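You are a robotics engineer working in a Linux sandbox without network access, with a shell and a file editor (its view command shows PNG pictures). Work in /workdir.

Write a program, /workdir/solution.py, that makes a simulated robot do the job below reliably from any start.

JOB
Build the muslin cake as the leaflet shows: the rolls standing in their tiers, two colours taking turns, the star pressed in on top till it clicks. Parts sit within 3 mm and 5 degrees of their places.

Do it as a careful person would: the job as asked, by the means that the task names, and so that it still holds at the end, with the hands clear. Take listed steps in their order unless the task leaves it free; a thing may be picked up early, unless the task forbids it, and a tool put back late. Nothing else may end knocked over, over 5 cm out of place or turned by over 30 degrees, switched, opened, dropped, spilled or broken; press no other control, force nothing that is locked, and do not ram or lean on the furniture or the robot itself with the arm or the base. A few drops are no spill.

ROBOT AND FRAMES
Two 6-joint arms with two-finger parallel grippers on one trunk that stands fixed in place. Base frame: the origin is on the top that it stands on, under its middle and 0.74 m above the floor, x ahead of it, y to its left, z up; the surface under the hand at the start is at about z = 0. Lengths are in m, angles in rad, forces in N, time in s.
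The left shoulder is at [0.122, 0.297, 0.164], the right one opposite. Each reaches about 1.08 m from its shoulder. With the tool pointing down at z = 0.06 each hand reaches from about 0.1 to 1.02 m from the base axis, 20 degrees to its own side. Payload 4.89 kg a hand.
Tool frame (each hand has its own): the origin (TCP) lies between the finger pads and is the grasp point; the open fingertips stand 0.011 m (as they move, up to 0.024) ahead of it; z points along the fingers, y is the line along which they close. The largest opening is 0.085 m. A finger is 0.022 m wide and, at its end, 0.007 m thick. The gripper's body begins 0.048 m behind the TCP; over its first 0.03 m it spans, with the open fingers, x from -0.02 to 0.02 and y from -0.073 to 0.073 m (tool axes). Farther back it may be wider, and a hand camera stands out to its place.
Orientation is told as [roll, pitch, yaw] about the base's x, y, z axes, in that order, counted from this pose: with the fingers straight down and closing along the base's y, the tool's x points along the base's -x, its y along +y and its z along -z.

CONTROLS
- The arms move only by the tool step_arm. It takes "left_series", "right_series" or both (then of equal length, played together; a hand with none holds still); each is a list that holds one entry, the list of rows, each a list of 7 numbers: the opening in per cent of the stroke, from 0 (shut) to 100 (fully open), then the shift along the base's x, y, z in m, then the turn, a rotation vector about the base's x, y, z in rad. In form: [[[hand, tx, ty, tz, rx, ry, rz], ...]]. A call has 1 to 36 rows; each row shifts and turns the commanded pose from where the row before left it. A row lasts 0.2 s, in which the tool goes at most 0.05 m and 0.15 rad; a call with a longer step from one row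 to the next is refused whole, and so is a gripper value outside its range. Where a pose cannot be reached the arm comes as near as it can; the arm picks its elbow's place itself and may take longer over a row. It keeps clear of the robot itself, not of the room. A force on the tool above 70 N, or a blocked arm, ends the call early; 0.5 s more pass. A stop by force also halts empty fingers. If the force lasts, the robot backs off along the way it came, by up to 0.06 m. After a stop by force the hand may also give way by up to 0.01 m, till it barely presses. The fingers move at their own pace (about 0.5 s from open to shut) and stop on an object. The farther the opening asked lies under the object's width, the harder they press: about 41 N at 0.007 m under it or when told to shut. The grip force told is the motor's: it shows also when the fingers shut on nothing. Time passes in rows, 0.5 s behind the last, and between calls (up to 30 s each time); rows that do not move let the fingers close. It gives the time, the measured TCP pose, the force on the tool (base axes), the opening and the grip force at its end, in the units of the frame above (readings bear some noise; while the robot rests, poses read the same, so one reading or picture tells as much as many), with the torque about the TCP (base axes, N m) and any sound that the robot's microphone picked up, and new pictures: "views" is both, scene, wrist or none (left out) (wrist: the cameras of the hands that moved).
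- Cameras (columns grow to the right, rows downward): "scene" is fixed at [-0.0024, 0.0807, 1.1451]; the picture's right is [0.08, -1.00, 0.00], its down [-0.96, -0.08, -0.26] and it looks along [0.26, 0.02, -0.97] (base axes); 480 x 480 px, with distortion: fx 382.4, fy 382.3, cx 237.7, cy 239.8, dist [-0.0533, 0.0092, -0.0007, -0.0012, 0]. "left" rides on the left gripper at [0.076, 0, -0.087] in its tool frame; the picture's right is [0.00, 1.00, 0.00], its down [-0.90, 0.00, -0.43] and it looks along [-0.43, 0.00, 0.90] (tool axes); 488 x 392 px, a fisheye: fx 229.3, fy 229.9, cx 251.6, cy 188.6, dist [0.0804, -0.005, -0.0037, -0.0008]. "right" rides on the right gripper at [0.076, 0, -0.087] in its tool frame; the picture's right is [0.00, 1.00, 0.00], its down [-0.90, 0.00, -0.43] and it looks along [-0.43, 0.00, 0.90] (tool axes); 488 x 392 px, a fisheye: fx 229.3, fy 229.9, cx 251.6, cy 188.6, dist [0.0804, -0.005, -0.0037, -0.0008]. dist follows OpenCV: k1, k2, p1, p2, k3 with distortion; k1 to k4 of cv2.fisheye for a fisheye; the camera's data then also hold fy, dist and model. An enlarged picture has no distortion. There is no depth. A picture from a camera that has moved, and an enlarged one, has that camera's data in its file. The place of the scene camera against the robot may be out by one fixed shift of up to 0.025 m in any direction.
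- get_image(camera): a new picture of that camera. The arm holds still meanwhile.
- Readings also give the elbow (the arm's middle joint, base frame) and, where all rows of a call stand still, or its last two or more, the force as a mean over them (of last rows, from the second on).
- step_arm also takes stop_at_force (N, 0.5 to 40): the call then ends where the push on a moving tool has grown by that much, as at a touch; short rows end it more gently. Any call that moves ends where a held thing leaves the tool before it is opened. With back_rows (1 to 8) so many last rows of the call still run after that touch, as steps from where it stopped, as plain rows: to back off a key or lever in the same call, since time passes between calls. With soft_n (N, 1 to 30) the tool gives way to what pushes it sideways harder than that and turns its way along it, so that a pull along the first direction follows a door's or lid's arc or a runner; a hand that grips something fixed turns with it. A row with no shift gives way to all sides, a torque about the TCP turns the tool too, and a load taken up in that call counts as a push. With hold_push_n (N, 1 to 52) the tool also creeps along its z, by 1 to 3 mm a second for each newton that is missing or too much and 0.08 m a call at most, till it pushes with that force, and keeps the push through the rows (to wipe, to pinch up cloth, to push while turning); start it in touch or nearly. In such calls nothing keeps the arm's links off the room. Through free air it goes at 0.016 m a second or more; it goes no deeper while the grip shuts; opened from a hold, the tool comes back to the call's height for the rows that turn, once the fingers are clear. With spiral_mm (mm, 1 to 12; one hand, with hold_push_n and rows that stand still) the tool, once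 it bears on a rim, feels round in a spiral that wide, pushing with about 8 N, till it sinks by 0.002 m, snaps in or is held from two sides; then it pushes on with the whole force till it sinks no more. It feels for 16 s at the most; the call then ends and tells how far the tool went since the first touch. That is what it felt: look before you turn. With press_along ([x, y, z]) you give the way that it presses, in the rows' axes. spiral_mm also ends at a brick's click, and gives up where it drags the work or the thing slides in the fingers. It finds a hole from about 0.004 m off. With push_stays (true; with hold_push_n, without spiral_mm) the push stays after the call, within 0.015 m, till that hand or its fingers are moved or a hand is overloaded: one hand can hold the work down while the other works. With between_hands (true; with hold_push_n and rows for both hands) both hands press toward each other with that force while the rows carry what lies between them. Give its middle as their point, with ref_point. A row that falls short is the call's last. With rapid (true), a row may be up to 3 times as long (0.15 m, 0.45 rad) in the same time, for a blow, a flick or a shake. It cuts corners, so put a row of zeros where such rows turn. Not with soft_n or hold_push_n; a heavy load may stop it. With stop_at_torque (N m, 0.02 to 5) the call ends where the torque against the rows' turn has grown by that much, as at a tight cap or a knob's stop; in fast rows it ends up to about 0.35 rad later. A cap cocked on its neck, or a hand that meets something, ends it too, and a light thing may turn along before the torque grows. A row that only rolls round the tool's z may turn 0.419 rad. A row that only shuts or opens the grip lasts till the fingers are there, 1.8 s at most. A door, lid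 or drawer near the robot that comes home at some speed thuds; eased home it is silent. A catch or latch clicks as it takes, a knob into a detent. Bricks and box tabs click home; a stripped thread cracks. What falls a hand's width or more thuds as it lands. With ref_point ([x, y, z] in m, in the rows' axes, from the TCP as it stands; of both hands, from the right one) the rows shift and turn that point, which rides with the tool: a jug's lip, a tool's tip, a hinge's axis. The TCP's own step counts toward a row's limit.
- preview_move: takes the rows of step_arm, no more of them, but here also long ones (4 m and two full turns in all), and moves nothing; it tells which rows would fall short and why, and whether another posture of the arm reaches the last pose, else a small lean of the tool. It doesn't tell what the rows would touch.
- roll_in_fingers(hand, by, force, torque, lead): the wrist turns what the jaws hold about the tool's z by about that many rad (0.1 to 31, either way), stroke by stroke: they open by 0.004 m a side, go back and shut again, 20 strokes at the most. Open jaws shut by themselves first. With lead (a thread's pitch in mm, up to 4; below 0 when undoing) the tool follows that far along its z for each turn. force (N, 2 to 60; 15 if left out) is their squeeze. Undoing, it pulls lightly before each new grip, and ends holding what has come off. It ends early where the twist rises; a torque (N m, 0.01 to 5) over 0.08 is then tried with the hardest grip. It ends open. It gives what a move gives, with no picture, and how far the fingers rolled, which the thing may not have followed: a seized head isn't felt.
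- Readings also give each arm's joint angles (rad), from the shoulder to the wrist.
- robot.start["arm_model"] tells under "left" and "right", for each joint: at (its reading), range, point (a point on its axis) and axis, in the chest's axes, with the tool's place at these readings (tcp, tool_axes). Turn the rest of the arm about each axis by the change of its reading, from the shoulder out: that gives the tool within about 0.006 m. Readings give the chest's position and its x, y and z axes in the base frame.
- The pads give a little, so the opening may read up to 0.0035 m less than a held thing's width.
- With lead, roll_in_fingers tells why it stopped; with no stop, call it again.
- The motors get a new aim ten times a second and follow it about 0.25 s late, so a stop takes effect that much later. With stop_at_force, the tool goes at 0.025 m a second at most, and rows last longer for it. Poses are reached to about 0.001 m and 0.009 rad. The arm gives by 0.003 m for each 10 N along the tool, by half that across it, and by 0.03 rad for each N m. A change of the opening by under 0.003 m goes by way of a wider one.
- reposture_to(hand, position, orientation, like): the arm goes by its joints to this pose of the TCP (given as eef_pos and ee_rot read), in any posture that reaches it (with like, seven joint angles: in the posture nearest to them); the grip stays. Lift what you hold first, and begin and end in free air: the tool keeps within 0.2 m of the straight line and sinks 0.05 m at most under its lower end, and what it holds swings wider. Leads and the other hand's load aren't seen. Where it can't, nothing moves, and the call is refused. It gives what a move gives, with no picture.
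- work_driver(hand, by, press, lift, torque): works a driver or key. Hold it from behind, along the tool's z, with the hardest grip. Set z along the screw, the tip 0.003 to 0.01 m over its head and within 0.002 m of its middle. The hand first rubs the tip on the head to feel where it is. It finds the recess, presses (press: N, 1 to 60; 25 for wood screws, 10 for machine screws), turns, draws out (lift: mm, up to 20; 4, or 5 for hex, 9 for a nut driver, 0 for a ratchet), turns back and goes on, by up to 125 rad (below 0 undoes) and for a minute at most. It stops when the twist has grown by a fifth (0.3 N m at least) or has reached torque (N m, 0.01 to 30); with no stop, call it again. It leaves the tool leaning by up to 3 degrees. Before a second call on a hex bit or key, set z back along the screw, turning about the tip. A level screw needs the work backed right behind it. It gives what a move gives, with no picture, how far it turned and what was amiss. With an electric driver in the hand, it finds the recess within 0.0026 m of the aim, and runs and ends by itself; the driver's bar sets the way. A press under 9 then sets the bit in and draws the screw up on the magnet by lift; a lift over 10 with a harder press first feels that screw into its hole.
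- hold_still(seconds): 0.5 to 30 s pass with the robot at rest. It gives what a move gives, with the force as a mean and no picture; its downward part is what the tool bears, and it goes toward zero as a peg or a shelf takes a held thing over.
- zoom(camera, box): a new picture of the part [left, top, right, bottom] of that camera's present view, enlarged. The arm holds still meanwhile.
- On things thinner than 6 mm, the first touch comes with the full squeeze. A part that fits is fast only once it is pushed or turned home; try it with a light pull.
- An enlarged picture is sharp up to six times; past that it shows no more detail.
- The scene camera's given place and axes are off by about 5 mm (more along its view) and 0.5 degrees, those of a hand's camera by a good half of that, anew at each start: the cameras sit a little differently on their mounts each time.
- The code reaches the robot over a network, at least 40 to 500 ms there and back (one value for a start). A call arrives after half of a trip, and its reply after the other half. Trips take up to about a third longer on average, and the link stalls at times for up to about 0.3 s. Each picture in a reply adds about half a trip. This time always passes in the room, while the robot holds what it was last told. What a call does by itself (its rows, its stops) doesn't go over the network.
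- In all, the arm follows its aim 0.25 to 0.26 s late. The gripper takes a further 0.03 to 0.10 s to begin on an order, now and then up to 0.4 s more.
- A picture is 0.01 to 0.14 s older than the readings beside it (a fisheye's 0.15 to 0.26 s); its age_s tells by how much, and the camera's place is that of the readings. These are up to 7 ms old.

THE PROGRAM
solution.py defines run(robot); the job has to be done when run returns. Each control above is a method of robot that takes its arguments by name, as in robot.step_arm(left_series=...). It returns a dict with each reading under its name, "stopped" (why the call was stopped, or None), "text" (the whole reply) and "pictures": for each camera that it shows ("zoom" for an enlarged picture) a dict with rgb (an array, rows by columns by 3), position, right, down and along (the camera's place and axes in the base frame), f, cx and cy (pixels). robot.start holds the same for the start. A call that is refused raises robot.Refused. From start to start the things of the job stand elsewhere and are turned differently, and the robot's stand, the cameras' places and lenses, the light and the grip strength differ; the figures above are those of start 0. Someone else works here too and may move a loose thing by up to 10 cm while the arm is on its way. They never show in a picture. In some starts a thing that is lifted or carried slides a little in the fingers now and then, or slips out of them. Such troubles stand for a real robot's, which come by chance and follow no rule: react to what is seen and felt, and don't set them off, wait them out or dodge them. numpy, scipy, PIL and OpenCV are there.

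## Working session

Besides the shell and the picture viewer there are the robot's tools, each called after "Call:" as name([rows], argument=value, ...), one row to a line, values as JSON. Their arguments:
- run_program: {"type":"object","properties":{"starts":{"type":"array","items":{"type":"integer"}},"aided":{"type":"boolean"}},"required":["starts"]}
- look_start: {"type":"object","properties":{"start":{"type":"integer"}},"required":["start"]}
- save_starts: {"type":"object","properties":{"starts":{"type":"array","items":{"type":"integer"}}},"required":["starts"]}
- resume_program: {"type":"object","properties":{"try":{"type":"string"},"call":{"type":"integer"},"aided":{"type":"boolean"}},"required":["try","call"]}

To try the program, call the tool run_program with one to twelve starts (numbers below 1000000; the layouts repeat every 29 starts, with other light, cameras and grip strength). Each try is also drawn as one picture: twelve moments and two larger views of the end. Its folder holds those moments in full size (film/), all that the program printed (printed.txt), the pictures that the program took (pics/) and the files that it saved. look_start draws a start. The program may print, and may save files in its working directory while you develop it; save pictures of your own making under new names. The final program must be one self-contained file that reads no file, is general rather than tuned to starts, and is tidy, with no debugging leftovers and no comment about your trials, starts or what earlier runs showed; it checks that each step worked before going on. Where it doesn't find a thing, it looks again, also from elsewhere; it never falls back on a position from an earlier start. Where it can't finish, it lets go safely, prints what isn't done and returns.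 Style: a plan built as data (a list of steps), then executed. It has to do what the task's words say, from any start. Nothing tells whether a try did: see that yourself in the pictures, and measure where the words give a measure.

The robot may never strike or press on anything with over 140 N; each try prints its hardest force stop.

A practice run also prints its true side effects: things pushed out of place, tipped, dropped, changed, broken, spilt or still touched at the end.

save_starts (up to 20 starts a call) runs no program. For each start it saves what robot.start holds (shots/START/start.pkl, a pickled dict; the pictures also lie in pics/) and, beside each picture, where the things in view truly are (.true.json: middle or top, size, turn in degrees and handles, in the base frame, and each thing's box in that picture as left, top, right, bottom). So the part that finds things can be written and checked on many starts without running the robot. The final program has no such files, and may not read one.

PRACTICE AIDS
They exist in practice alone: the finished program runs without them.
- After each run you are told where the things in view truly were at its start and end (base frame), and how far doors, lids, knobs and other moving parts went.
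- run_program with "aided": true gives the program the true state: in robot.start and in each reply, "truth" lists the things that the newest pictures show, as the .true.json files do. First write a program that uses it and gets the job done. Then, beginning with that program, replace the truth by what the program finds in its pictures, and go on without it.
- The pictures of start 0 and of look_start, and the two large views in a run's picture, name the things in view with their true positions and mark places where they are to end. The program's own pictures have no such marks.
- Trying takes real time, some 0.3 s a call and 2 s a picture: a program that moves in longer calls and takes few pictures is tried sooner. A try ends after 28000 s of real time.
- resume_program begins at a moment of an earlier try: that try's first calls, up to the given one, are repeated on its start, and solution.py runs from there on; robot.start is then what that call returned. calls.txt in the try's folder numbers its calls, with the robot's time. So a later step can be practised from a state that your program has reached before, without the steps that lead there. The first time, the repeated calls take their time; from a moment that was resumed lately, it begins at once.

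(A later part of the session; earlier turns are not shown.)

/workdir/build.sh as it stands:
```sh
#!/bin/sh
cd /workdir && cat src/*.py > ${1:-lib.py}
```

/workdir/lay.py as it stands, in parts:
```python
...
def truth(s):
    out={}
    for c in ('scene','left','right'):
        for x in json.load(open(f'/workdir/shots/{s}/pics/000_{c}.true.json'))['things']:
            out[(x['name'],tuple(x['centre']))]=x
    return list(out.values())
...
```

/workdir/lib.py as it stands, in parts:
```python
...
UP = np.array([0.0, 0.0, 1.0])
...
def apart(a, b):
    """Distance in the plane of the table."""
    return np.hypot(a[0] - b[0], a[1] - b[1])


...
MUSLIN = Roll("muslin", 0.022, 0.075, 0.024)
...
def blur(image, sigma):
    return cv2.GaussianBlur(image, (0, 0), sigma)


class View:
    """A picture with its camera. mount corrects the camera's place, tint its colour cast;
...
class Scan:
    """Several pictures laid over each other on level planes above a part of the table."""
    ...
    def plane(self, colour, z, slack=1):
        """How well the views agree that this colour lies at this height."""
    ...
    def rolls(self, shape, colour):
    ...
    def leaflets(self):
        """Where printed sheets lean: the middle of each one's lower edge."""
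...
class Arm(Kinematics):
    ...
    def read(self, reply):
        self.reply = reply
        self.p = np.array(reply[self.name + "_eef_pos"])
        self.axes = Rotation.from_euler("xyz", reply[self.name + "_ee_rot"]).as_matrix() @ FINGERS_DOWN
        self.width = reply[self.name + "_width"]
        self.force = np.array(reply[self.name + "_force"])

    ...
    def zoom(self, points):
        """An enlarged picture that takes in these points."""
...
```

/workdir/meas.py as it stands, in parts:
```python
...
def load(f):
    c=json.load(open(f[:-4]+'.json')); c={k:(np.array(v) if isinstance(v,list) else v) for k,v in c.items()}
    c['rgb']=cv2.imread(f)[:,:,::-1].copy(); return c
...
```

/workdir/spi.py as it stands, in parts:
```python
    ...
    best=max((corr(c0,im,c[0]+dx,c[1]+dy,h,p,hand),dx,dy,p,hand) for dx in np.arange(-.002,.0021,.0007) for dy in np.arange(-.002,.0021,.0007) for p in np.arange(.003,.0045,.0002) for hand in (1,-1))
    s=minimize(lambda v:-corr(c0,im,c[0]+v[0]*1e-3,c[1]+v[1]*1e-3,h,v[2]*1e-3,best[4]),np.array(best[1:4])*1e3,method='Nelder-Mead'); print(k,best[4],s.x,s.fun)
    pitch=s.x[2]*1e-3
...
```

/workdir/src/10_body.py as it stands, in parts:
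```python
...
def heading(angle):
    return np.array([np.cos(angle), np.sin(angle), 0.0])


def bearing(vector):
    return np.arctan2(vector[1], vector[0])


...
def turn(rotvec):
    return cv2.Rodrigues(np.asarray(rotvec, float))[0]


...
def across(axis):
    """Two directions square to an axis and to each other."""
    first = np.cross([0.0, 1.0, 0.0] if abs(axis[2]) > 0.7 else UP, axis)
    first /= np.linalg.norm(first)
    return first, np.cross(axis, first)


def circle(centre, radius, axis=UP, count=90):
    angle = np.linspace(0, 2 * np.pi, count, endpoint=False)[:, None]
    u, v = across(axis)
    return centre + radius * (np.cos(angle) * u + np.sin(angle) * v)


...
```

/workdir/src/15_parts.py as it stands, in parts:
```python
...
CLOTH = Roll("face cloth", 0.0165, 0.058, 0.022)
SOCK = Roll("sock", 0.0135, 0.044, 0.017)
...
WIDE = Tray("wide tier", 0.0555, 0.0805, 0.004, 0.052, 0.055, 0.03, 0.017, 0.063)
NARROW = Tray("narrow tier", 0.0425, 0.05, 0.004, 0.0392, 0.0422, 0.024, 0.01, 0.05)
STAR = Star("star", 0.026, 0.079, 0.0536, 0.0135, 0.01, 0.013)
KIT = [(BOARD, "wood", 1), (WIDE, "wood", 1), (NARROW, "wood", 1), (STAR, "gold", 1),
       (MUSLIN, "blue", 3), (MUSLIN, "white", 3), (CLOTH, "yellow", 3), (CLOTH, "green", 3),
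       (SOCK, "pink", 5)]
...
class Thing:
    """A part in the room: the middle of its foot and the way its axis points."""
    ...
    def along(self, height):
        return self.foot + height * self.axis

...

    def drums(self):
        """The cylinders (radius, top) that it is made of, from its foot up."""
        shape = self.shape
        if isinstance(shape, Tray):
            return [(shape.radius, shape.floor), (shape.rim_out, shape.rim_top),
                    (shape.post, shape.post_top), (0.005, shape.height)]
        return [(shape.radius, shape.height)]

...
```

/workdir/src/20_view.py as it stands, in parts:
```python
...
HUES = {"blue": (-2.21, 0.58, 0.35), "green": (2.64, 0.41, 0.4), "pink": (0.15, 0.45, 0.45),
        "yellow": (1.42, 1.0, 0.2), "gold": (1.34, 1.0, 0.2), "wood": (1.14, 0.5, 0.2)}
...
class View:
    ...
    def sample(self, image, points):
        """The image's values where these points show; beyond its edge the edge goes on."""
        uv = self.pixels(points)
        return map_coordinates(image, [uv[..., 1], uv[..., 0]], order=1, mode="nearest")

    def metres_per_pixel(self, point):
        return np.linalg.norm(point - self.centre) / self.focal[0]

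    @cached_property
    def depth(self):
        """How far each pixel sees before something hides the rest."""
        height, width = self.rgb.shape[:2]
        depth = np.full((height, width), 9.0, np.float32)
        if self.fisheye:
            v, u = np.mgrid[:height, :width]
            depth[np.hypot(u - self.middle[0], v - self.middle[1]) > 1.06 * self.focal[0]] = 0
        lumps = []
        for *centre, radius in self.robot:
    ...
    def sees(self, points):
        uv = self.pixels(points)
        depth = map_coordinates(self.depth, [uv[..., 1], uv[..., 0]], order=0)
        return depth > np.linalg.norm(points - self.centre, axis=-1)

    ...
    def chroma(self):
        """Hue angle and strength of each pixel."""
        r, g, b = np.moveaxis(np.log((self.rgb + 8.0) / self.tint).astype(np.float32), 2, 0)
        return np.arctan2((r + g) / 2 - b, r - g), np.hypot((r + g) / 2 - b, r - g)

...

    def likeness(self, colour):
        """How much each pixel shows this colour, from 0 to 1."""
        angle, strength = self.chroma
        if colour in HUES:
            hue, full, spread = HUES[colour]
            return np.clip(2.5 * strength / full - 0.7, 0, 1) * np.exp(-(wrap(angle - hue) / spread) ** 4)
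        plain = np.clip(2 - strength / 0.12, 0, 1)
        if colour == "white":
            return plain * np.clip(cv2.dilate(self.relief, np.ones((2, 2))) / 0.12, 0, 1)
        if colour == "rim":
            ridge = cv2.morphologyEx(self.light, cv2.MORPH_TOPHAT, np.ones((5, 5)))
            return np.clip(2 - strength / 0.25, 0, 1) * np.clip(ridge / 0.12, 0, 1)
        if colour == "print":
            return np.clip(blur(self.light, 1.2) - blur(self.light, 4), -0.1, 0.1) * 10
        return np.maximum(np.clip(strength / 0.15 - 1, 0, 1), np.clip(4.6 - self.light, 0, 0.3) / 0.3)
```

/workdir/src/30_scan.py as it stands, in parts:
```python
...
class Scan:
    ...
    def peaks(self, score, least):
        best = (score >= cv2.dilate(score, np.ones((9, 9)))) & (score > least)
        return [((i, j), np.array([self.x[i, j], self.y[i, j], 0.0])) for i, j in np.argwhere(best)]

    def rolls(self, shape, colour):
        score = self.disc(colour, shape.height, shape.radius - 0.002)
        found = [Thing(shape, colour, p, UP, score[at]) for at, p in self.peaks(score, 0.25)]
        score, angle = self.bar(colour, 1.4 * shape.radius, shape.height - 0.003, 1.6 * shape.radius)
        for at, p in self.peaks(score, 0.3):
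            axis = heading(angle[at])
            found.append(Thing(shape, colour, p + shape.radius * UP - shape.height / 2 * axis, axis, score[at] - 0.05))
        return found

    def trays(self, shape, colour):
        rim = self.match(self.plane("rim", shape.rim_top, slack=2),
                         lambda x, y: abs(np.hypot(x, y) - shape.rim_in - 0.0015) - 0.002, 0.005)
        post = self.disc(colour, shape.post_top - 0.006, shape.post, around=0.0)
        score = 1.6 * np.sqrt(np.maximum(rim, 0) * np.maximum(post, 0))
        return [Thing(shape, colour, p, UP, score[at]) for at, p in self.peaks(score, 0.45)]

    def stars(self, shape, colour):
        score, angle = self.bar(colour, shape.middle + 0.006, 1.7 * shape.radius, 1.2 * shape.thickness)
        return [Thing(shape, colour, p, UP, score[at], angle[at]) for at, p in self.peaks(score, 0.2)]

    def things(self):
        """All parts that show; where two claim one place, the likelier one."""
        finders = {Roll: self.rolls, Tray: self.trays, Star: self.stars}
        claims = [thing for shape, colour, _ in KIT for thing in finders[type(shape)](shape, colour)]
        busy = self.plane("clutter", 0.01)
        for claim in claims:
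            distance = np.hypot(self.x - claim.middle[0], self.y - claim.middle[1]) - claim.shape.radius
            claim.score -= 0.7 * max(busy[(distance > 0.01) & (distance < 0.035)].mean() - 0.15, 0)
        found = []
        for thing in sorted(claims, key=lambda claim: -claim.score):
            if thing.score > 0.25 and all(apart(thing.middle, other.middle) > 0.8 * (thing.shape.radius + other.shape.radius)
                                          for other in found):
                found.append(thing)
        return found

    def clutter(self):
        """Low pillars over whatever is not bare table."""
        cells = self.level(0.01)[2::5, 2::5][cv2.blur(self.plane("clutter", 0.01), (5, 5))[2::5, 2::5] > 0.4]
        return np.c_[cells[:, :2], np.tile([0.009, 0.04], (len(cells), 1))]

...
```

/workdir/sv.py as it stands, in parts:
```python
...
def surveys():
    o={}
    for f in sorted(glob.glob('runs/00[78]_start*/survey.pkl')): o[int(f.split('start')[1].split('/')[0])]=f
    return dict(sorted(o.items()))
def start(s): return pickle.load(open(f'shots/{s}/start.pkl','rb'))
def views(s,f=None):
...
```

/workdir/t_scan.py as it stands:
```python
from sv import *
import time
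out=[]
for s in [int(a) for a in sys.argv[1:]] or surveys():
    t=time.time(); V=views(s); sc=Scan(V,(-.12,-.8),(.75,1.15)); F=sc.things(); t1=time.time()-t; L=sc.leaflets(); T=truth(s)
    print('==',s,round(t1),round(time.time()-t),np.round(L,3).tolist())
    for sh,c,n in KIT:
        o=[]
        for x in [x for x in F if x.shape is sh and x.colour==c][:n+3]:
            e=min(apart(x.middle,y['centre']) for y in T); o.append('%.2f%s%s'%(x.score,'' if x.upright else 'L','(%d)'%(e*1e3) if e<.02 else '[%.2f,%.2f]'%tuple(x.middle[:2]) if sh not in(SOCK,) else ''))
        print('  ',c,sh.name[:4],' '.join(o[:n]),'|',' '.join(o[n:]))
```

View /workdir/pics/a.png

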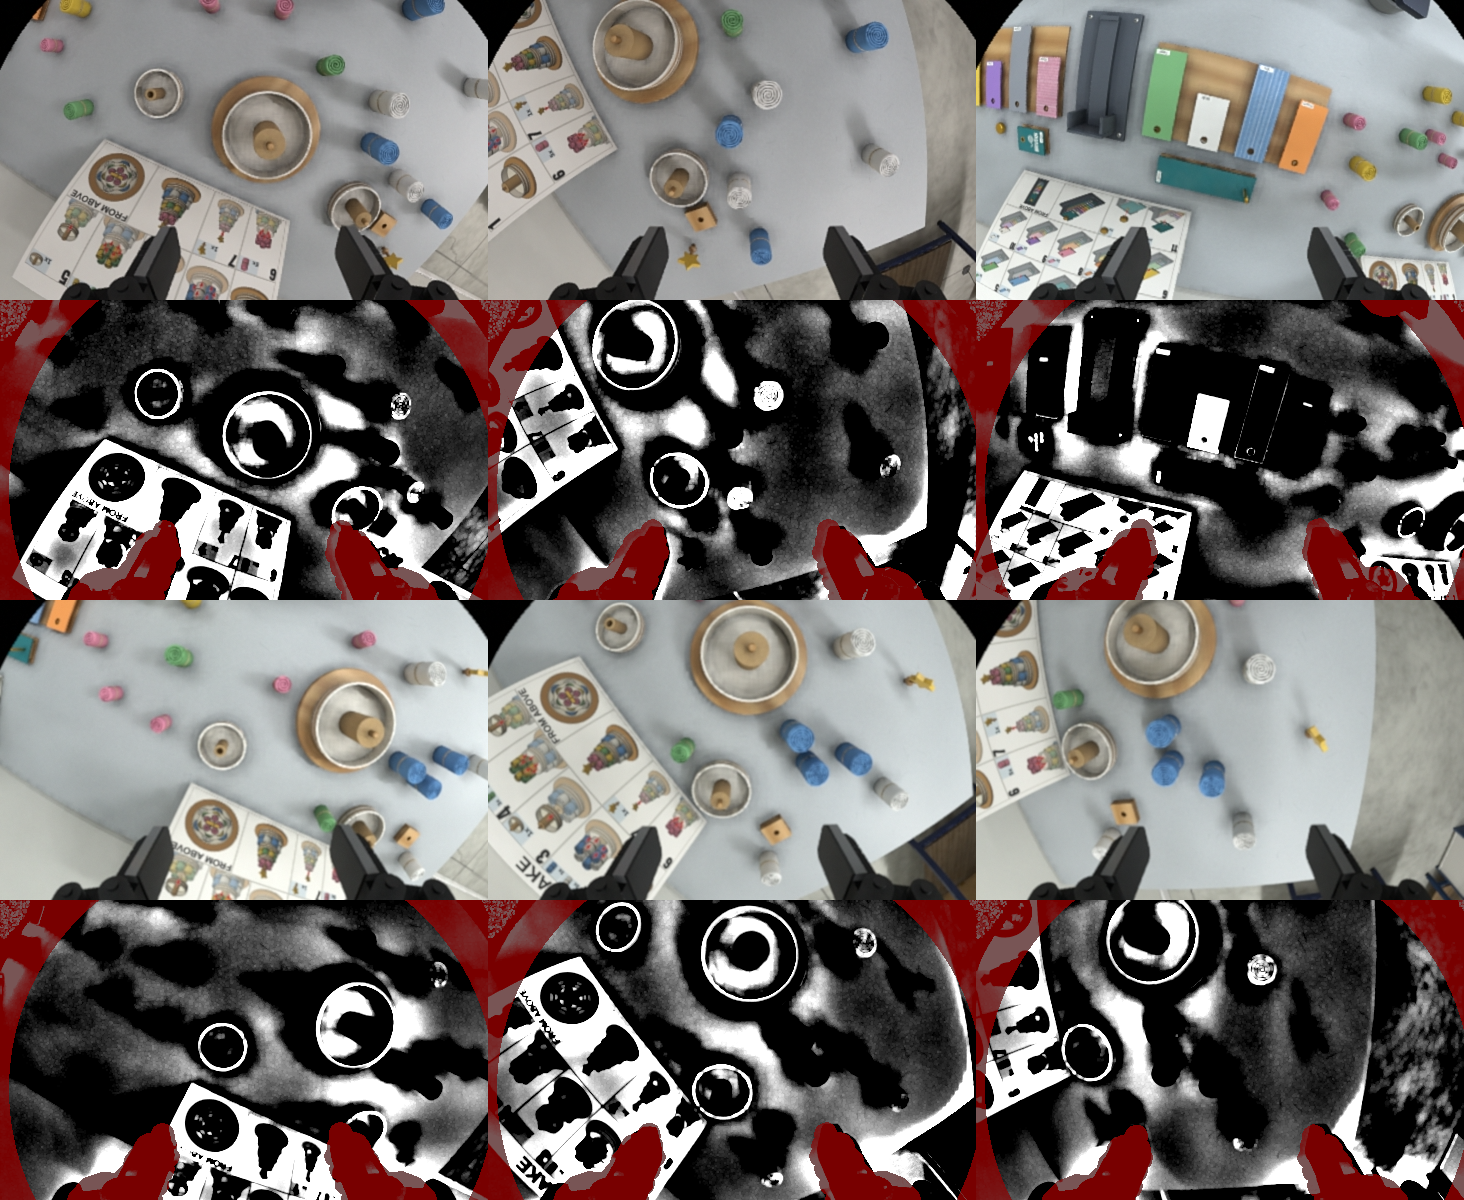

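```bash
cd /workdir && cat > t_w.py <<'E'
from sv import *
import lib
def mk(kind):
    def like(self):
        angle,strength=self.chroma
        plain=np.clip(2.5-cv2.dilate(blur(strength,1),np.ones((2,2)))/.1,0,1)*np.clip((cv2.erode(self.light,np.ones((3,3)))-4.2)/.3,0,1)
        s1,s2,s3,mul,add,w=kind
        e=blur(np.abs(blur(self.light,s1)-blur(self.light,s2)),s3); n=np.percentile(e,25)
        t=np.clip((e-1.5*n)/(mul*n+add),0,1)
        b=blur(strength*np.sin(angle),1); g=cv2.resize(cv2.medianBlur(np.clip(cv2.resize(b,None,fx=.25,fy=.25)*400+128,0,255).astype(np.uint8),15),b.shape[::-1])/400-.32
        return plain*np.clip(t+w*np.clip((b-g-.015)/.04,0,1),0,1)
    return like
orig=View.likeness
kinds=[(.6,1.5,1.5,1,.004,0),(.6,1.5,1.5,2,.008,0),(.8,2.5,1.5,2,.008,0),(.6,1.5,1.5,2,.008,.6),(.6,1.5,1.5,3,.02,.8)]
for s in surveys():
    V=views(s); T=[x for x in truth(s) if 'muslin' in x['name']]; sc=Scan(V,(-.12,-.8),(.75,1.15)); L=sc.leaflets(); S=start(s)
    bl=[x for x in sc.rolls(MUSLIN,'blue') if x.score>.55]; W=[x['centre'] for x in T if min(apart(x['centre'],b.middle) for b in bl)>.02]
    tr=[x for x in truth(s) if 'cake' in x['name']]; busy=sc.plane('clutter',.01)
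    for k in kinds:
        View.likeness=lambda self,c:mk(k)(self) if c=='white' else orig(self,c)
        sc.images={}; sc.planes={}; F=sc.rolls(MUSLIN,'white'); tp=[];fp=[]
        for x in F:
            m=x.middle
            if any(m[0]>l[0]-.01 and abs(m[1]-l[1])<.22 for l in L) or any(apart(m,t['centre'])<t['size'][0]/2+.015 for t in tr) or min(apart(m,(.06,.42)),apart(m,(.06,-.42)))<.09: continue
            d=np.hypot(sc.x-m[0],sc.y-m[1])-.022; x.score-=.7*max(busy[(d>.01)&(d<.035)].mean()-.15,0)
            e=min(apart(m,w) for w in W)
            if e<.012 and x.upright: tp.append(round(float(x.score),2))
            else: fp.append((round(float(x.score),2),'near' if e<.04 else np.round(m[:2],2).tolist(),'' if x.upright else 'L'))
        print(s,k,len(W),sorted(tp),sorted(fp,key=lambda a:-a[0])[:2])
E
python3 t_w.py
```

```text
0 (0.6, 1.5, 1.5, 1, 0.004, 0) 3 [0.41, 0.49, 0.55] [(0.51, 'near', 'L'), (0.48, 'near', 'L')]
0 (0.6, 1.5, 1.5, 2, 0.008, 0) 3 [0.36, 0.43, 0.49] [(0.44, [0.5, 1.03], 'L'), (0.42, 'near', 'L')]
0 (0.8, 2.5, 1.5, 2, 0.008, 0) 3 [0.38, 0.43] [(0.45, [0.75, -0.28], 'L'), (0.42, 'near', 'L')]
0 (0.6, 1.5, 1.5, 2, 0.008, 0.6) 3 [0.42, 0.48, 0.6] [(0.54, 'near', 'L'), (0.49, 'near', 'L')]
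0 (0.6, 1.5, 1.5, 3, 0.02, 0.8) 3 [0.35, 0.37, 0.55] [(0.43, 'near', 'L'), (0.43, 'near', 'L')]
1 (0.6, 1.5, 1.5, 1, 0.004, 0) 3 [0.49, 0.52, 0.54] [(0.48, [-0.05, -0.8], 'L'), (0.48, 'near', 'L')]
1 (0.6, 1.5, 1.5, 2, 0.008, 0) 3 [0.5, 0.57, 0.57] [(0.48, [0.12, 0.77], ''), (0.44, [0.4, 0.68], '')]
1 (0.8, 2.5, 1.5, 2, 0.008, 0) 3 [0.43, 0.45, 0.48] [(0.47, [-0.05, -0.8], 'L'), (0.45, [0.4, 0.68], '')]
1 (0.6, 1.5, 1.5, 2, 0.008, 0.6) 3 [0.5, 0.57, 0.58] [(0.52, 'near', 'L'), (0.49, 'near', 'L')]
1 (0.6, 1.5, 1.5, 3, 0.02, 0.8) 3 [0.47, 0.6, 0.64] [(0.55, 'near', 'L'), (0.48, 'near', 'L')]
8 (0.6, 1.5, 1.5, 1, 0.004, 0) 3 [0.4, 0.43, 0.46, 0.49] [(0.45, 'near', 'L'), (0.43, 'near', 'L')]
8 (0.6, 1.5, 1.5, 2, 0.008, 0) 3 [0.48, 0.51, 0.58] [(0.43, 'near', 'L'), (0.42, 'near', 'L')]
8 (0.8, 2.5, 1.5, 2, 0.008, 0) 3 [0.38, 0.39, 0.39, 0.48] [(0.42, 'near', 'L'), (0.4, [0.36, 0.86], '')]
8 (0.6, 1.5, 1.5, 2, 0.008, 0.6) 3 [0.48, 0.5, 0.55] [(0.5, 'near', 'L'), (0.44, 'near', 'L')]
8 (0.6, 1.5, 1.5, 3, 0.02, 0.8) 3 [0.56, 0.58, 0.6] [(0.51, 'near', 'L'), (0.5, 'near', 'L')]
10 (0.6, 1.5, 1.5, 1, 0.004, 0) 3 [0.33, 0.44, 0.46, 0.58] [(0.5, 'near', 'L'), (0.46, [0.75, -0.59], 'L')]
10 (0.6, 1.5, 1.5, 2, 0.008, 0) 3 [0.36, 0.52, 0.63] [(0.46, 'near', 'L'), (0.41, [0.5, -0.7], '')]
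10 (0.8, 2.5, 1.5, 2, 0.008, 0) 3 [0.35, 0.52] [(0.43, [0.75, -0.53], 'L'), (0.41, [0.2, -0.8], 'L')]
10 (0.6, 1.5, 1.5, 2, 0.008, 0.6) 3 [0.35, 0.51, 0.63] [(0.53, 'near', 'L'), (0.42, [0.51, -0.65], '')]
10 (0.6, 1.5, 1.5, 3, 0.02, 0.8) 3 [0.57, 0.65] [(0.53, 'near', 'L'), (0.42, [0.5, -0.7], '')]
12 (0.6, 1.5, 1.5, 1, 0.004, 0) 3 [0.41, 0.49, 0.5] [(0.45, 'near', 'L'), (0.44, 'near', 'L')]
12 (0.6, 1.5, 1.5, 2, 0.008, 0) 3 [0.36, 0.44, 0.49] [(0.4, [0.52, 0.31], ''), (0.39, 'near', 'L')]
12 (0.8, 2.5, 1.5, 2, 0.008, 0) 3 [0.35, 0.35, 0.41] [(0.42, [0.32, 0.98], ''), (0.4, [0.52, 0.31], '')]
12 (0.6, 1.5, 1.5, 2, 0.008, 0.6) 3 [0.36, 0.44, 0.46] [(0.49, 'near', 'L'), (0.43, 'near', 'L')]
12 (0.6, 1.5, 1.5, 3, 0.02, 0.8) 3 [0.29] [(0.5, 'near', 'L'), (0.39, 'near', '')]
14 (0.6, 1.5, 1.5, 1, 0.004, 0) 3 [0.49, 0.49, 0.51] [(0.48, 'near', 'L'), (0.46, [0.75, -0.48], 'L')]
14 (0.6, 1.5, 1.5, 2, 0.008, 0) 3 [0.49, 0.5, 0.51] [(0.41, 'near', 'L'), (0.39, [0.49, 0.99], '')]
14 (0.8, 2.5, 1.5, 2, 0.008, 0) 3 [0.39, 0.41, 0.46] [(0.42, [0.75, -0.5], 'L'), (0.41, 'near', 'L')]
14 (0.6, 1.5, 1.5, 2, 0.008, 0.6) 3 [0.46, 0.49, 0.5] [(0.48, 'near', 'L'), (0.47, 'near', 'L')]
14 (0.6, 1.5, 1.5, 3, 0.02, 0.8) 3 [0.25, 0.29] [(0.42, 'near', 'L'), (0.37, 'near', 'L')]
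16 (0.6, 1.5, 1.5, 1, 0.004, 0) 3 [0.46, 0.51, 0.56] [(0.53, 'near', 'L'), (0.49, 'near', 'L')]
16 (0.6, 1.5, 1.5, 2, 0.008, 0) 3 [0.55, 0.58, 0.66] [(0.51, 'near', 'L'), (0.47, 'near', 'L')]
16 (0.8, 2.5, 1.5, 2, 0.008, 0) 3 [0.41, 0.44, 0.53] [(0.5, 'near', 'L'), (0.47, 'near', 'L')]
16 (0.6, 1.5, 1.5, 2, 0.008, 0.6) 3 [0.54, 0.56, 0.64] [(0.56, 'near', 'L'), (0.54, 'near', 'L')]
16 (0.6, 1.5, 1.5, 3, 0.02, 0.8) 3 [0.59, 0.64, 0.72] [(0.56, 'near', 'L'), (0.53, 'near', 'L')]
18 (0.6, 1.5, 1.5, 1, 0.004, 0) 3 [0.36, 0.49, 0.54] [(0.5, [-0.06, -0.72], 'L'), (0.47, [-0.06, -0.76], 'L')]
18 (0.6, 1.5, 1.5, 2, 0.008, 0) 3 [0.41, 0.45, 0.47] [(0.46, [-0.06, -0.72], 'L'), (0.43, [-0.06, -0.74], 'L')]
18 (0.8, 2.5, 1.5, 2, 0.008, 0) 3 [0.4, 0.41, 0.42] [(0.52, [-0.06, -0.72], 'L'), (0.5, [-0.06, -0.74], 'L')]
18 (0.6, 1.5, 1.5, 2, 0.008, 0.6) 3 [0.43, 0.51, 0.57] [(0.48, [-0.06, -0.72], 'L'), (0.46, 'near', 'L')]
18 (0.6, 1.5, 1.5, 3, 0.02, 0.8) 3 [0.52, 0.55, 0.57] [(0.47, 'near', 'L'), (0.4, 'near', 'L')]
19 (0.6, 1.5, 1.5, 1, 0.004, 0) 3 [0.42, 0.5, 0.51] [(0.5, 'near', 'L'), (0.44, 'near', 'L')]
19 (0.6, 1.5, 1.5, 2, 0.008, 0) 3 [0.34, 0.37, 0.44] [(0.42, 'near', 'L'), (0.4, [0.51, -0.74], '')]
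19 (0.8, 2.5, 1.5, 2, 0.008, 0) 3 [0.3, 0.37, 0.41] [(0.45, 'near', 'L'), (0.41, [0.32, 1.02], '')]
19 (0.6, 1.5, 1.5, 2, 0.008, 0.6) 3 [0.43, 0.51, 0.53] [(0.51, 'near', 'L'), (0.46, 'near', 'L')]
19 (0.6, 1.5, 1.5, 3, 0.02, 0.8) 3 [0.41, 0.43, 0.43] [(0.47, 'near', 'L'), (0.42, [0.51, -0.62], '')]
```

```bash
cd /workdir
python3 - <<'E'
p='/workdir/src/20_view.py'; s=open(p).read()
a=s.index('    @cached_property\n    def relief'); b=s.index('    def likeness')
s=s[:a]+s[b:]
a=s.index('        plain = np.clip(2 - strength'); b=s.index('        if colour == "rim"')
s=s[:a]+'''        if colour == "white":
            plain = np.clip(2.5 - cv2.dilate(blur(strength, 1), np.ones((2, 2))) / 0.1, 0, 1)
            pale = np.clip((cv2.erode(self.light, np.ones((3, 3))) - 4.2) / 0.3, 0, 1)
            texture = blur(abs(blur(self.light, 0.6) - blur(self.light, 1.5)), 1.5)
            grain = np.percentile(texture, 25)
            return plain * pale * np.clip((texture - 1.5 * grain) / (2 * grain + 0.008), 0, 1)
'''+s[b:]
s+='''
    def colour_at(self, points):
        """Which of the rolls' colours these points show."""
        r, g, b = (np.log((np.median(self.sample(self.rgb[..., c], points)) + 8.0) / self.tint[c]) for c in range(3))
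        shade = complex(r - g, (r + g) / 2 - b)
        shades = {name: HUES[name][1] * np.exp(1j * HUES[name][0]) for name in ("blue", "green", "pink", "yellow")}
        shades["white"] = 0
        return min(shades, key=lambda name: abs(shades[name] - shade))
'''
open(p,'w').write(s)
p='/workdir/src/30_scan.py'; s=open(p).read()
a=s.index('    def things(self)'); b=s.index('    def clutter')
s=s[:a]+'''    def claims(self):
        """Everything that looks like a part, the likeliest first."""
        finders = {Roll: self.rolls, Tray: self.trays, Star: self.stars}
        claims = [thing for shape, colour, _ in KIT for thing in finders[type(shape)](shape, colour)]
        busy = self.plane("clutter", 0.01)
        for claim in claims:
            distance = np.hypot(self.x - claim.middle[0], self.y - claim.middle[1]) - claim.shape.radius
            claim.score -= 0.7 * max(busy[(distance > 0.01) & (distance < 0.035)].mean() - 0.15, 0)
        return sorted((claim for claim in claims if claim.score > 0.15), key=lambda claim: -claim.score)

'''+s[b:]
s=s.replace("self.peaks(score, 0.25)]","self.peaks(score, 0.2)]").replace("self.peaks(score, 0.3):","self.peaks(score, 0.25):").replace("score[at] - 0.05))","score[at] - 0.08))").replace("self.peaks(score, 0.45)","self.peaks(score, 0.25)")
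open(p,'w').write(s)
p='/workdir/src/15_parts.py'; s=open(p).read()
s=s.replace('''    def drums(self):''','''    def overlaps(self, other):
        return apart(self.middle, other.middle) < 0.8 * (self.shape.radius + other.shape.radius)

    def drums(self):''')
open(p,'w').write(s)
E
cat > src/40_fit.py <<'E'


# --------------------------------------------------- measuring in close views

PITCH = 0.0041
GOOD_SPIRAL = 0.5


def find_spiral(view, shape, near, axis=UP, reach=0.01):
    """The middle of a roll's wound end, in the plane through near, and how clearly it shows."""
    step = 0.0005
    size, spare = int((shape.radius - 0.003) / step), int(reach / step)
    u, v = across(axis)
    a, b = np.mgrid[-size - spare:size + spare + 1, -size - spare:size + spare + 1] * step
    grid = near + a[..., None] * u + b[..., None] * v
    image = view.sample(view.light, grid)
    image = np.clip(image - blur(image, 0.4 * PITCH / step), -0.4, 0.4) * view.sees(grid)
    a, b = np.mgrid[-size:size + 1, -size:size + 1] * step
    r = np.hypot(a, b)
    weight = ((r > 0.002) & (r < size * step)) / np.maximum(r, 0.005)
    weight /= weight.sum()

    def swept(values, kernel):
        return cv2.matchTemplate(values.astype(np.float32), kernel.astype(np.float32), cv2.TM_CCORR)

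    phases = [2 * np.pi * r / PITCH + hand * np.arctan2(b, a) for hand in (1, -1)]
    wave = np.max([np.hypot(swept(image, weight * np.cos(phase)), swept(image, weight * np.sin(phase)))
                   for phase in phases], axis=0)
    score = wave / np.sqrt(swept(image ** 2, weight) / 2 + 1e-5)
    i, j = 1 + np.array(np.unravel_index(score[1:-1, 1:-1].argmax(), np.subtract(score.shape, 2)))
    fine = [np.clip((c - a) / (4 * b - 2 * a - 2 * c + 1e-9), -1, 1)
            for a, b, c in (score[i - 1:i + 2, j], score[i, j - 1:j + 2])]
    return near + step * ((i - spare + fine[0]) * u + (j - spare + fine[1]) * v), score[i, j]


def fit_roll(view, roll, reach):
    """The roll whose top shows near that of the one given, with the same axis; or None."""
    top, score = find_spiral(view, roll.shape, roll.top, roll.axis, reach)
    if score < GOOD_SPIRAL or view.colour_at(circle(top, 0.6 * roll.shape.radius, roll.axis)) != roll.colour:
        return None
    return replace(roll, foot=roll.foot + top - roll.top, score=score)


def fit_lying_roll(view, roll):
    """A roll that lies near the one given with an end towards the camera; or None."""
    shape, towards = roll.shape, bearing(view.centre - roll.middle)
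    middle = roll.middle * [1, 1, 0] + shape.radius * UP

    def end_at(angle, near, reach):
        point, score = find_spiral(view, shape, near, heading(angle), reach)
        ray = point - view.centre
        return score, angle, view.centre + ray * (shape.radius - view.centre[2]) / ray[2]

    def best(tries):
        return max(tries, key=lambda found: found[0])

    score, angle, end = best(end_at(angle, middle + (shape.height / 2 + depth) * heading(angle), 0.03)
                             for angle in towards + np.linspace(-0.8, 0.8, 9) for depth in (-0.018, 0, 0.018))
    for spread in (0.3, 0.1):
        score, angle, end = best([end_at(angle + change, end, 0.003) for change in np.linspace(-spread, spread, 9)])
    if score < GOOD_SPIRAL - 0.1 or view.colour_at(circle(end, 0.6 * shape.radius, heading(angle))) != roll.colour:
        return None
    return replace(roll, foot=end - shape.height * heading(angle), axis=heading(angle), score=score)


def tray_outline(tray):
    """Points on the edges of a tray's rim and post, their outward directions, and which edge each lies on."""
    shape, outward = tray.shape, circle(np.zeros(3), 1.0, tray.axis)
    rings = [(shape.rim_out, shape.rim_top), (shape.rim_in, shape.rim_top), (shape.post, shape.post_top)]
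    points = np.vstack([tray.along(height) + radius * outward for radius, height in rings])
    return points, np.tile(outward, (3, 1)), np.repeat(np.arange(3), len(outward))


def edge_contrast(view, points, outward, edge, width):
    """How strongly each point lies on its edge: the rim is paler, the post warmer than what borders it."""
    def fall(image):
        return view.sample(image, points - width * outward) - view.sample(image, points + width * outward)

    return np.where(edge == 2, fall(view.warmth), np.where(edge == 0, 1, -1) * fall(view.light))


def tray_edges(view, tray, reach):
    """Where the edges show within reach of the tray's outline: the outline's indices and the points."""
    points, outward, edge = tray_outline(tray)
    steps = np.linspace(-reach, reach, 41)[:, None, None]
    contrast = blur(edge_contrast(view, points + steps * outward, outward, edge, 0.0005), 0.7)
    best = contrast.argmax(0)
    good = (contrast.max(0) > 0.04) & (best > 0) & (best < len(steps) - 1) & view.sees(points)
    return np.flatnonzero(good), (points + steps[best, 0] * outward)[good]


def edge_misses(view, tray, indices, pixels):
    """How far, in pixels, the tray's outline passes from the edges found."""
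    points, outward, _ = tray_outline(tray)
    here = view.pixels(points[indices])
    tangent = view.pixels((points + 1e-4 * np.cross(tray.axis, outward))[indices]) - here
    miss = pixels - here
    return (miss[:, 0] * tangent[:, 1] - miss[:, 1] * tangent[:, 0]) / np.linalg.norm(tangent, axis=1)


def fit_tray(view, tray, reach, loose=False):
    """The tray that shows near the one given, or None. If loose, its height and tilt are fitted too."""
    u, v = across(tray.axis)
    points, outward, edge = (values[::2] for values in tray_outline(tray))
    shifts = np.array([a * u + b * v for a, b in itertools.product(np.arange(-reach, reach + 1e-4, 0.0012), repeat=2)])
    moved = points + shifts[:, None]
    contrast = np.clip(edge_contrast(view, moved, outward, edge, 0.0014), -0.2, 0.2) * view.sees(moved)
    tray = replace(tray, foot=tray.foot + shifts[contrast.sum(1).argmax()])

    def changed(by):
        rise, *tilt = by[2:] if loose else (0, 0, 0)
        axis = turn(tilt[0] * u + tilt[1] * v) @ tray.axis
        return replace(tray, foot=tray.foot + by[0] * u + by[1] * v + rise * tray.axis, axis=axis)

    scale = view.metres_per_pixel(tray.top)
    for window in (0.003, 0.002, 0.0012):
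        indices, found = tray_edges(view, tray, window)
        if len(indices) < 30:
            return None
        pixels = view.pixels(found)
        fit = least_squares(lambda by: edge_misses(view, changed(by), indices, pixels), np.zeros(5 if loose else 2),
                            loss="cauchy", f_scale=0.2 * window / scale, x_scale=1e-3)
        tray = changed(fit.x)
    points, _, edge = tray_outline(tray)
    close = np.bincount(edge[indices[abs(fit.fun) * scale < 0.0008]], minlength=3)
    seen = np.bincount(edge[view.sees(points)], minlength=3)
    score = close.sum() / seen.sum()
    return replace(tray, score=score) if score > 0.45 and close[2] > 0.4 * seen[2] else None


def fit_mount(views, tray):
    """How a camera sits on its hand, from views of one tray; and the median miss in pixels."""
    sights = []
    for view in views:
        found = fit_tray(view, tray, 0.018, loose=True)
        if found:
            indices, points = tray_edges(view, found, 0.001)
            sights.append((view.picture, indices, view.pixels(points)))
    if len(sights) < 3:
        return np.zeros(6), np.inf

    def misses(values):
        moved = replace(tray, foot=tray.foot + [*values[6:], 0])
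        return np.concatenate([edge_misses(View(picture, values[:6]), moved, indices, pixels)
                               for picture, indices, pixels in sights] + [100 * values[:6]])

    values = least_squares(misses, np.zeros(8), x_scale=1e-3).x
    fit = least_squares(misses, values, loss="cauchy", f_scale=0.5, x_scale=1e-3)
    return fit.x[:6], np.median(abs(fit.fun))


def star_faces(star):
    """The corners of the two faces of the star's plate."""
    angle = np.arange(10)[:, None] * np.pi / 5
    normal = heading(star.yaw + np.pi / 2)
    corners = star.along(STAR.middle) + np.tile([[STAR.radius], [STAR.notch]], (5, 1)) * (
        np.cos(angle) * star.axis + np.sin(angle) * np.cross(normal, star.axis))
    return corners + STAR.thickness / 2 * normal, corners - STAR.thickness / 2 * normal


def star_mask(view, star):
    front, back = ((view.pixels(face) * 16).round().astype(np.int32) for face in star_faces(star))
    mask = np.zeros(view.rgb.shape[:2], np.uint8)
    for polygon in [front, back] + [np.array([front[i], front[i - 1], back[i - 1], back[i]]) for i in range(10)]:
        cv2.fillPoly(mask, [polygon], 1, shift=4)
    return mask.astype(bool)


def fit_star(views, star):
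    """The standing star that shows near the one given in views from two sides, or None."""
    golds = [view.likeness("gold") for view in views]
    gains = [np.where(view.depth > np.linalg.norm(star.top - view.centre), 2 * gold - 1, 0)
             for view, gold in zip(views, golds)]

    def changed(by):
        return replace(star, foot=star.foot + by[:3] / 1000, yaw=star.yaw + by[3] / 25)

    def misfit(by):
        return -sum(gain[star_mask(view, changed(by))].sum() for view, gain in zip(views, gains))

    guesses = itertools.product(range(-12, 13, 6), range(-12, 13, 6), (0, 15), np.linspace(-39, 39, 8, endpoint=False))
    by = min(map(np.array, guesses), key=misfit)
    for size in (4.0, 2.0, 0.7):
        simplex = by + size * np.eye(5, 4, -1)
        by = minimize(misfit, by, method="Nelder-Mead", options=dict(initial_simplex=simplex, xatol=0.03, fatol=3)).x
    star, scores = changed(by), []
    for view, gold in zip(views, golds):
        mask = star_mask(view, star)
        border = cv2.dilate(mask.astype(np.uint8), np.ones((19, 19))).astype(bool) & ~mask
        scores.append(gold[mask].mean() - gold[border].mean() if mask.any() else 0.0)
    return replace(star, score=np.mean(scores)) if np.mean(scores) > 0.65 else None
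E
./build.sh; cat > t_m.py <<'E'
from sv import *
from meas import load
import time
F=sorted(glob.glob('runs/005_start4/pics/*zoom.png'))
def tint(f,box): im=cv2.imread(f)[:,:,::-1][box].reshape(-1,3).mean(0)+8; return im/im.mean()
tl=tint(F[0],np.s_[:60,:60]); tr=tint(F[9],np.s_[:60,:60])
t=time.time(); ml,e=fit_mount([View(load(f),tint=tl) for f in F[:5]],Thing(WIDE,'wood',np.array([.425,.15,0]),UP)); print(np.round(ml*1e3,2),e,time.time()-t)
mr,e=fit_mount([View(load(f),tint=tr) for f in F[9:14]],Thing(NARROW,'wood',np.array([.41,-.235,0]),UP)); print(np.round(mr*1e3,2),e)
for f in F[:5]:
    for l in (0,1): t=time.time(); x=fit_tray(View(load(f),ml,tl),Thing(WIDE,'wood',np.array([.425,.15,0]),UP),.012,l); print(np.round(x.foot*1e3,2),np.round(x.axis*57,1)[:2],round(x.score,2),round(time.time()-t,2),end=' | ')
    print()
for f in F[9:14]:
    for l in (0,1): x=fit_tray(View(load(f),mr,tr),Thing(NARROW,'wood',np.array([.41,-.235,0]),UP),.012,l); print(np.round(x.foot*1e3,2),np.round(x.axis*57,1)[:2],round(x.score,2),end=' | ')
    print()
V=[View(load(f),ml,tl) for f in F[5:9]]
for pr in ((0,1),(0,3),(1,2),(1,3),(2,3)):
    t=time.time(); x=fit_star([V[i] for i in pr],Thing(STAR,'gold',np.array([.153,.13,0]),UP)); print(pr,x and (np.round(x.foot*1e3,2),round(x.yaw,3),round(x.score,2)),round(time.time()-t,1))
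for v in V:
    m=star_mask(v,x); print(np.percentile(v.chroma[0][m],[5,50,95]).round(2),np.percentile(v.chroma[1][m],[5,50,95]).round(2))
F=sorted(glob.glob('runs/006_start4/pics/*zoom.png'))
for k,(c,sh,col,m,t) in enumerate([([.283,.141],MUSLIN,'white',ml,tl),([.318,-.26],SOCK,'pink',mr,tr),([.2,-.26],CLOTH,'yellow',mr,tr)]):
    for j in range(3):
        x=fit_roll(View(load(F[4*k+j]),m,t),Thing(sh,col,np.array([*c,0]),UP),.02); print(np.round(x.foot*1e3,2),round(float(x.score),2),end=' ')
    print()
E
python3 t_m.py
```

```text
[-1.85  1.3   1.81 -2.43 -2.32 -0.  ] 0.4297442622637206 1.7940022945404053
[-0.64 -0.05 -1.9  -1.67  3.94 -2.71] 0.5000716500446698
[419.71 158.22   0.  ] [0. 0.] 1.0 0.14 | [4.1980e+02 1.5823e+02 2.2000e-01] [-0.2 -0. ] 1.0 0.14 | 
[419.89 158.13   0.  ] [0. 0.] 1.0 0.1 | [419.78 158.15   0.46] [-0.2 -0. ] 0.99 0.13 | 
[419.66 158.17   0.  ] [0. 0.] 0.9 0.15 | [ 4.1974e+02  1.5820e+02 -1.4000e-01] [-0.1 -0.2] 0.89 0.19 | 
[419.52 158.1    0.  ] [0. 0.] 1.0 0.15 | [ 4.1966e+02  1.5810e+02 -2.2000e-01] [-0.2 -0.1] 1.0 0.33 | 
[419.95 158.05   0.  ] [0. 0.] 1.0 0.15 | [ 4.2023e+02  1.5805e+02 -5.0000e-02] [-0.5 -0. ] 1.0 0.2 | 
[ 415.31 -238.86    0.  ] [0. 0.] 1.0 | [ 415.4  -238.73   -0.47] [-0.2 -0.2] 1.0 | 
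[ 415.16 -239.09    0.  ] [0. 0.] 0.98 | [ 4.1548e+02 -2.3905e+02 -3.0000e-02] [-0.6 -0.1] 0.97 | 
[ 415.18 -239.09    0.  ] [0. 0.] 0.9 | [ 415.31 -237.95   -0.71] [-0.2 -0.4] 0.96 | 
[ 415.3  -238.96    0.  ] [0. 0.] 0.99 | [ 4.1540e+02 -2.3878e+02 -2.5000e-01] [-0.2 -0.2] 0.99 | 
[ 415.13 -238.93    0.  ] [0. 0.] 0.97 | [ 4.1524e+02 -2.3895e+02 -1.7000e-01] [-0.3  0.1] 0.97 | 
(0, 1) (array([157.84, 126.89,  -0.76]), np.float64(1.24), np.float32(0.92)) 0.7
(0, 3) (array([157.72, 126.9 ,  -0.25]), np.float64(1.227), np.float32(0.92)) 0.8
(1, 2) (array([158.15, 126.68,  -0.88]), np.float64(1.253), np.float32(0.93)) 0.8
(1, 3) (array([ 1.5779e+02,  1.2692e+02, -1.1000e-01]), np.float64(1.238), np.float32(0.93)) 0.8
(2, 3) (array([ 1.5800e+02,  1.2686e+02, -6.0000e-02]), np.float64(1.25), np.float32(0.92)) 0.9
[1.23 1.34 1.36] [0.27 0.9  1.05]
[1.27 1.33 1.36] [0.62 0.89 0.98]
[1.25 1.33 1.36] [0.5  0.87 0.98]
[1.29 1.32 1.36] [0.73 0.93 0.97]
[283.37 141.24   0.  ] 0.86 [282.83 141.14   0.  ] 0.85 [282.37 141.9    0.  ] 0.8 
[ 318.11 -259.7     0.  ] 0.94 [ 318.56 -259.55    0.  ] 0.94 [ 318.63 -259.25    0.  ] 0.84 
[ 199.9  -259.38    0.  ] 0.93 [ 200.24 -259.07    0.  ] 0.89 [ 200.37 -259.11    0.  ] 0.82 
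```

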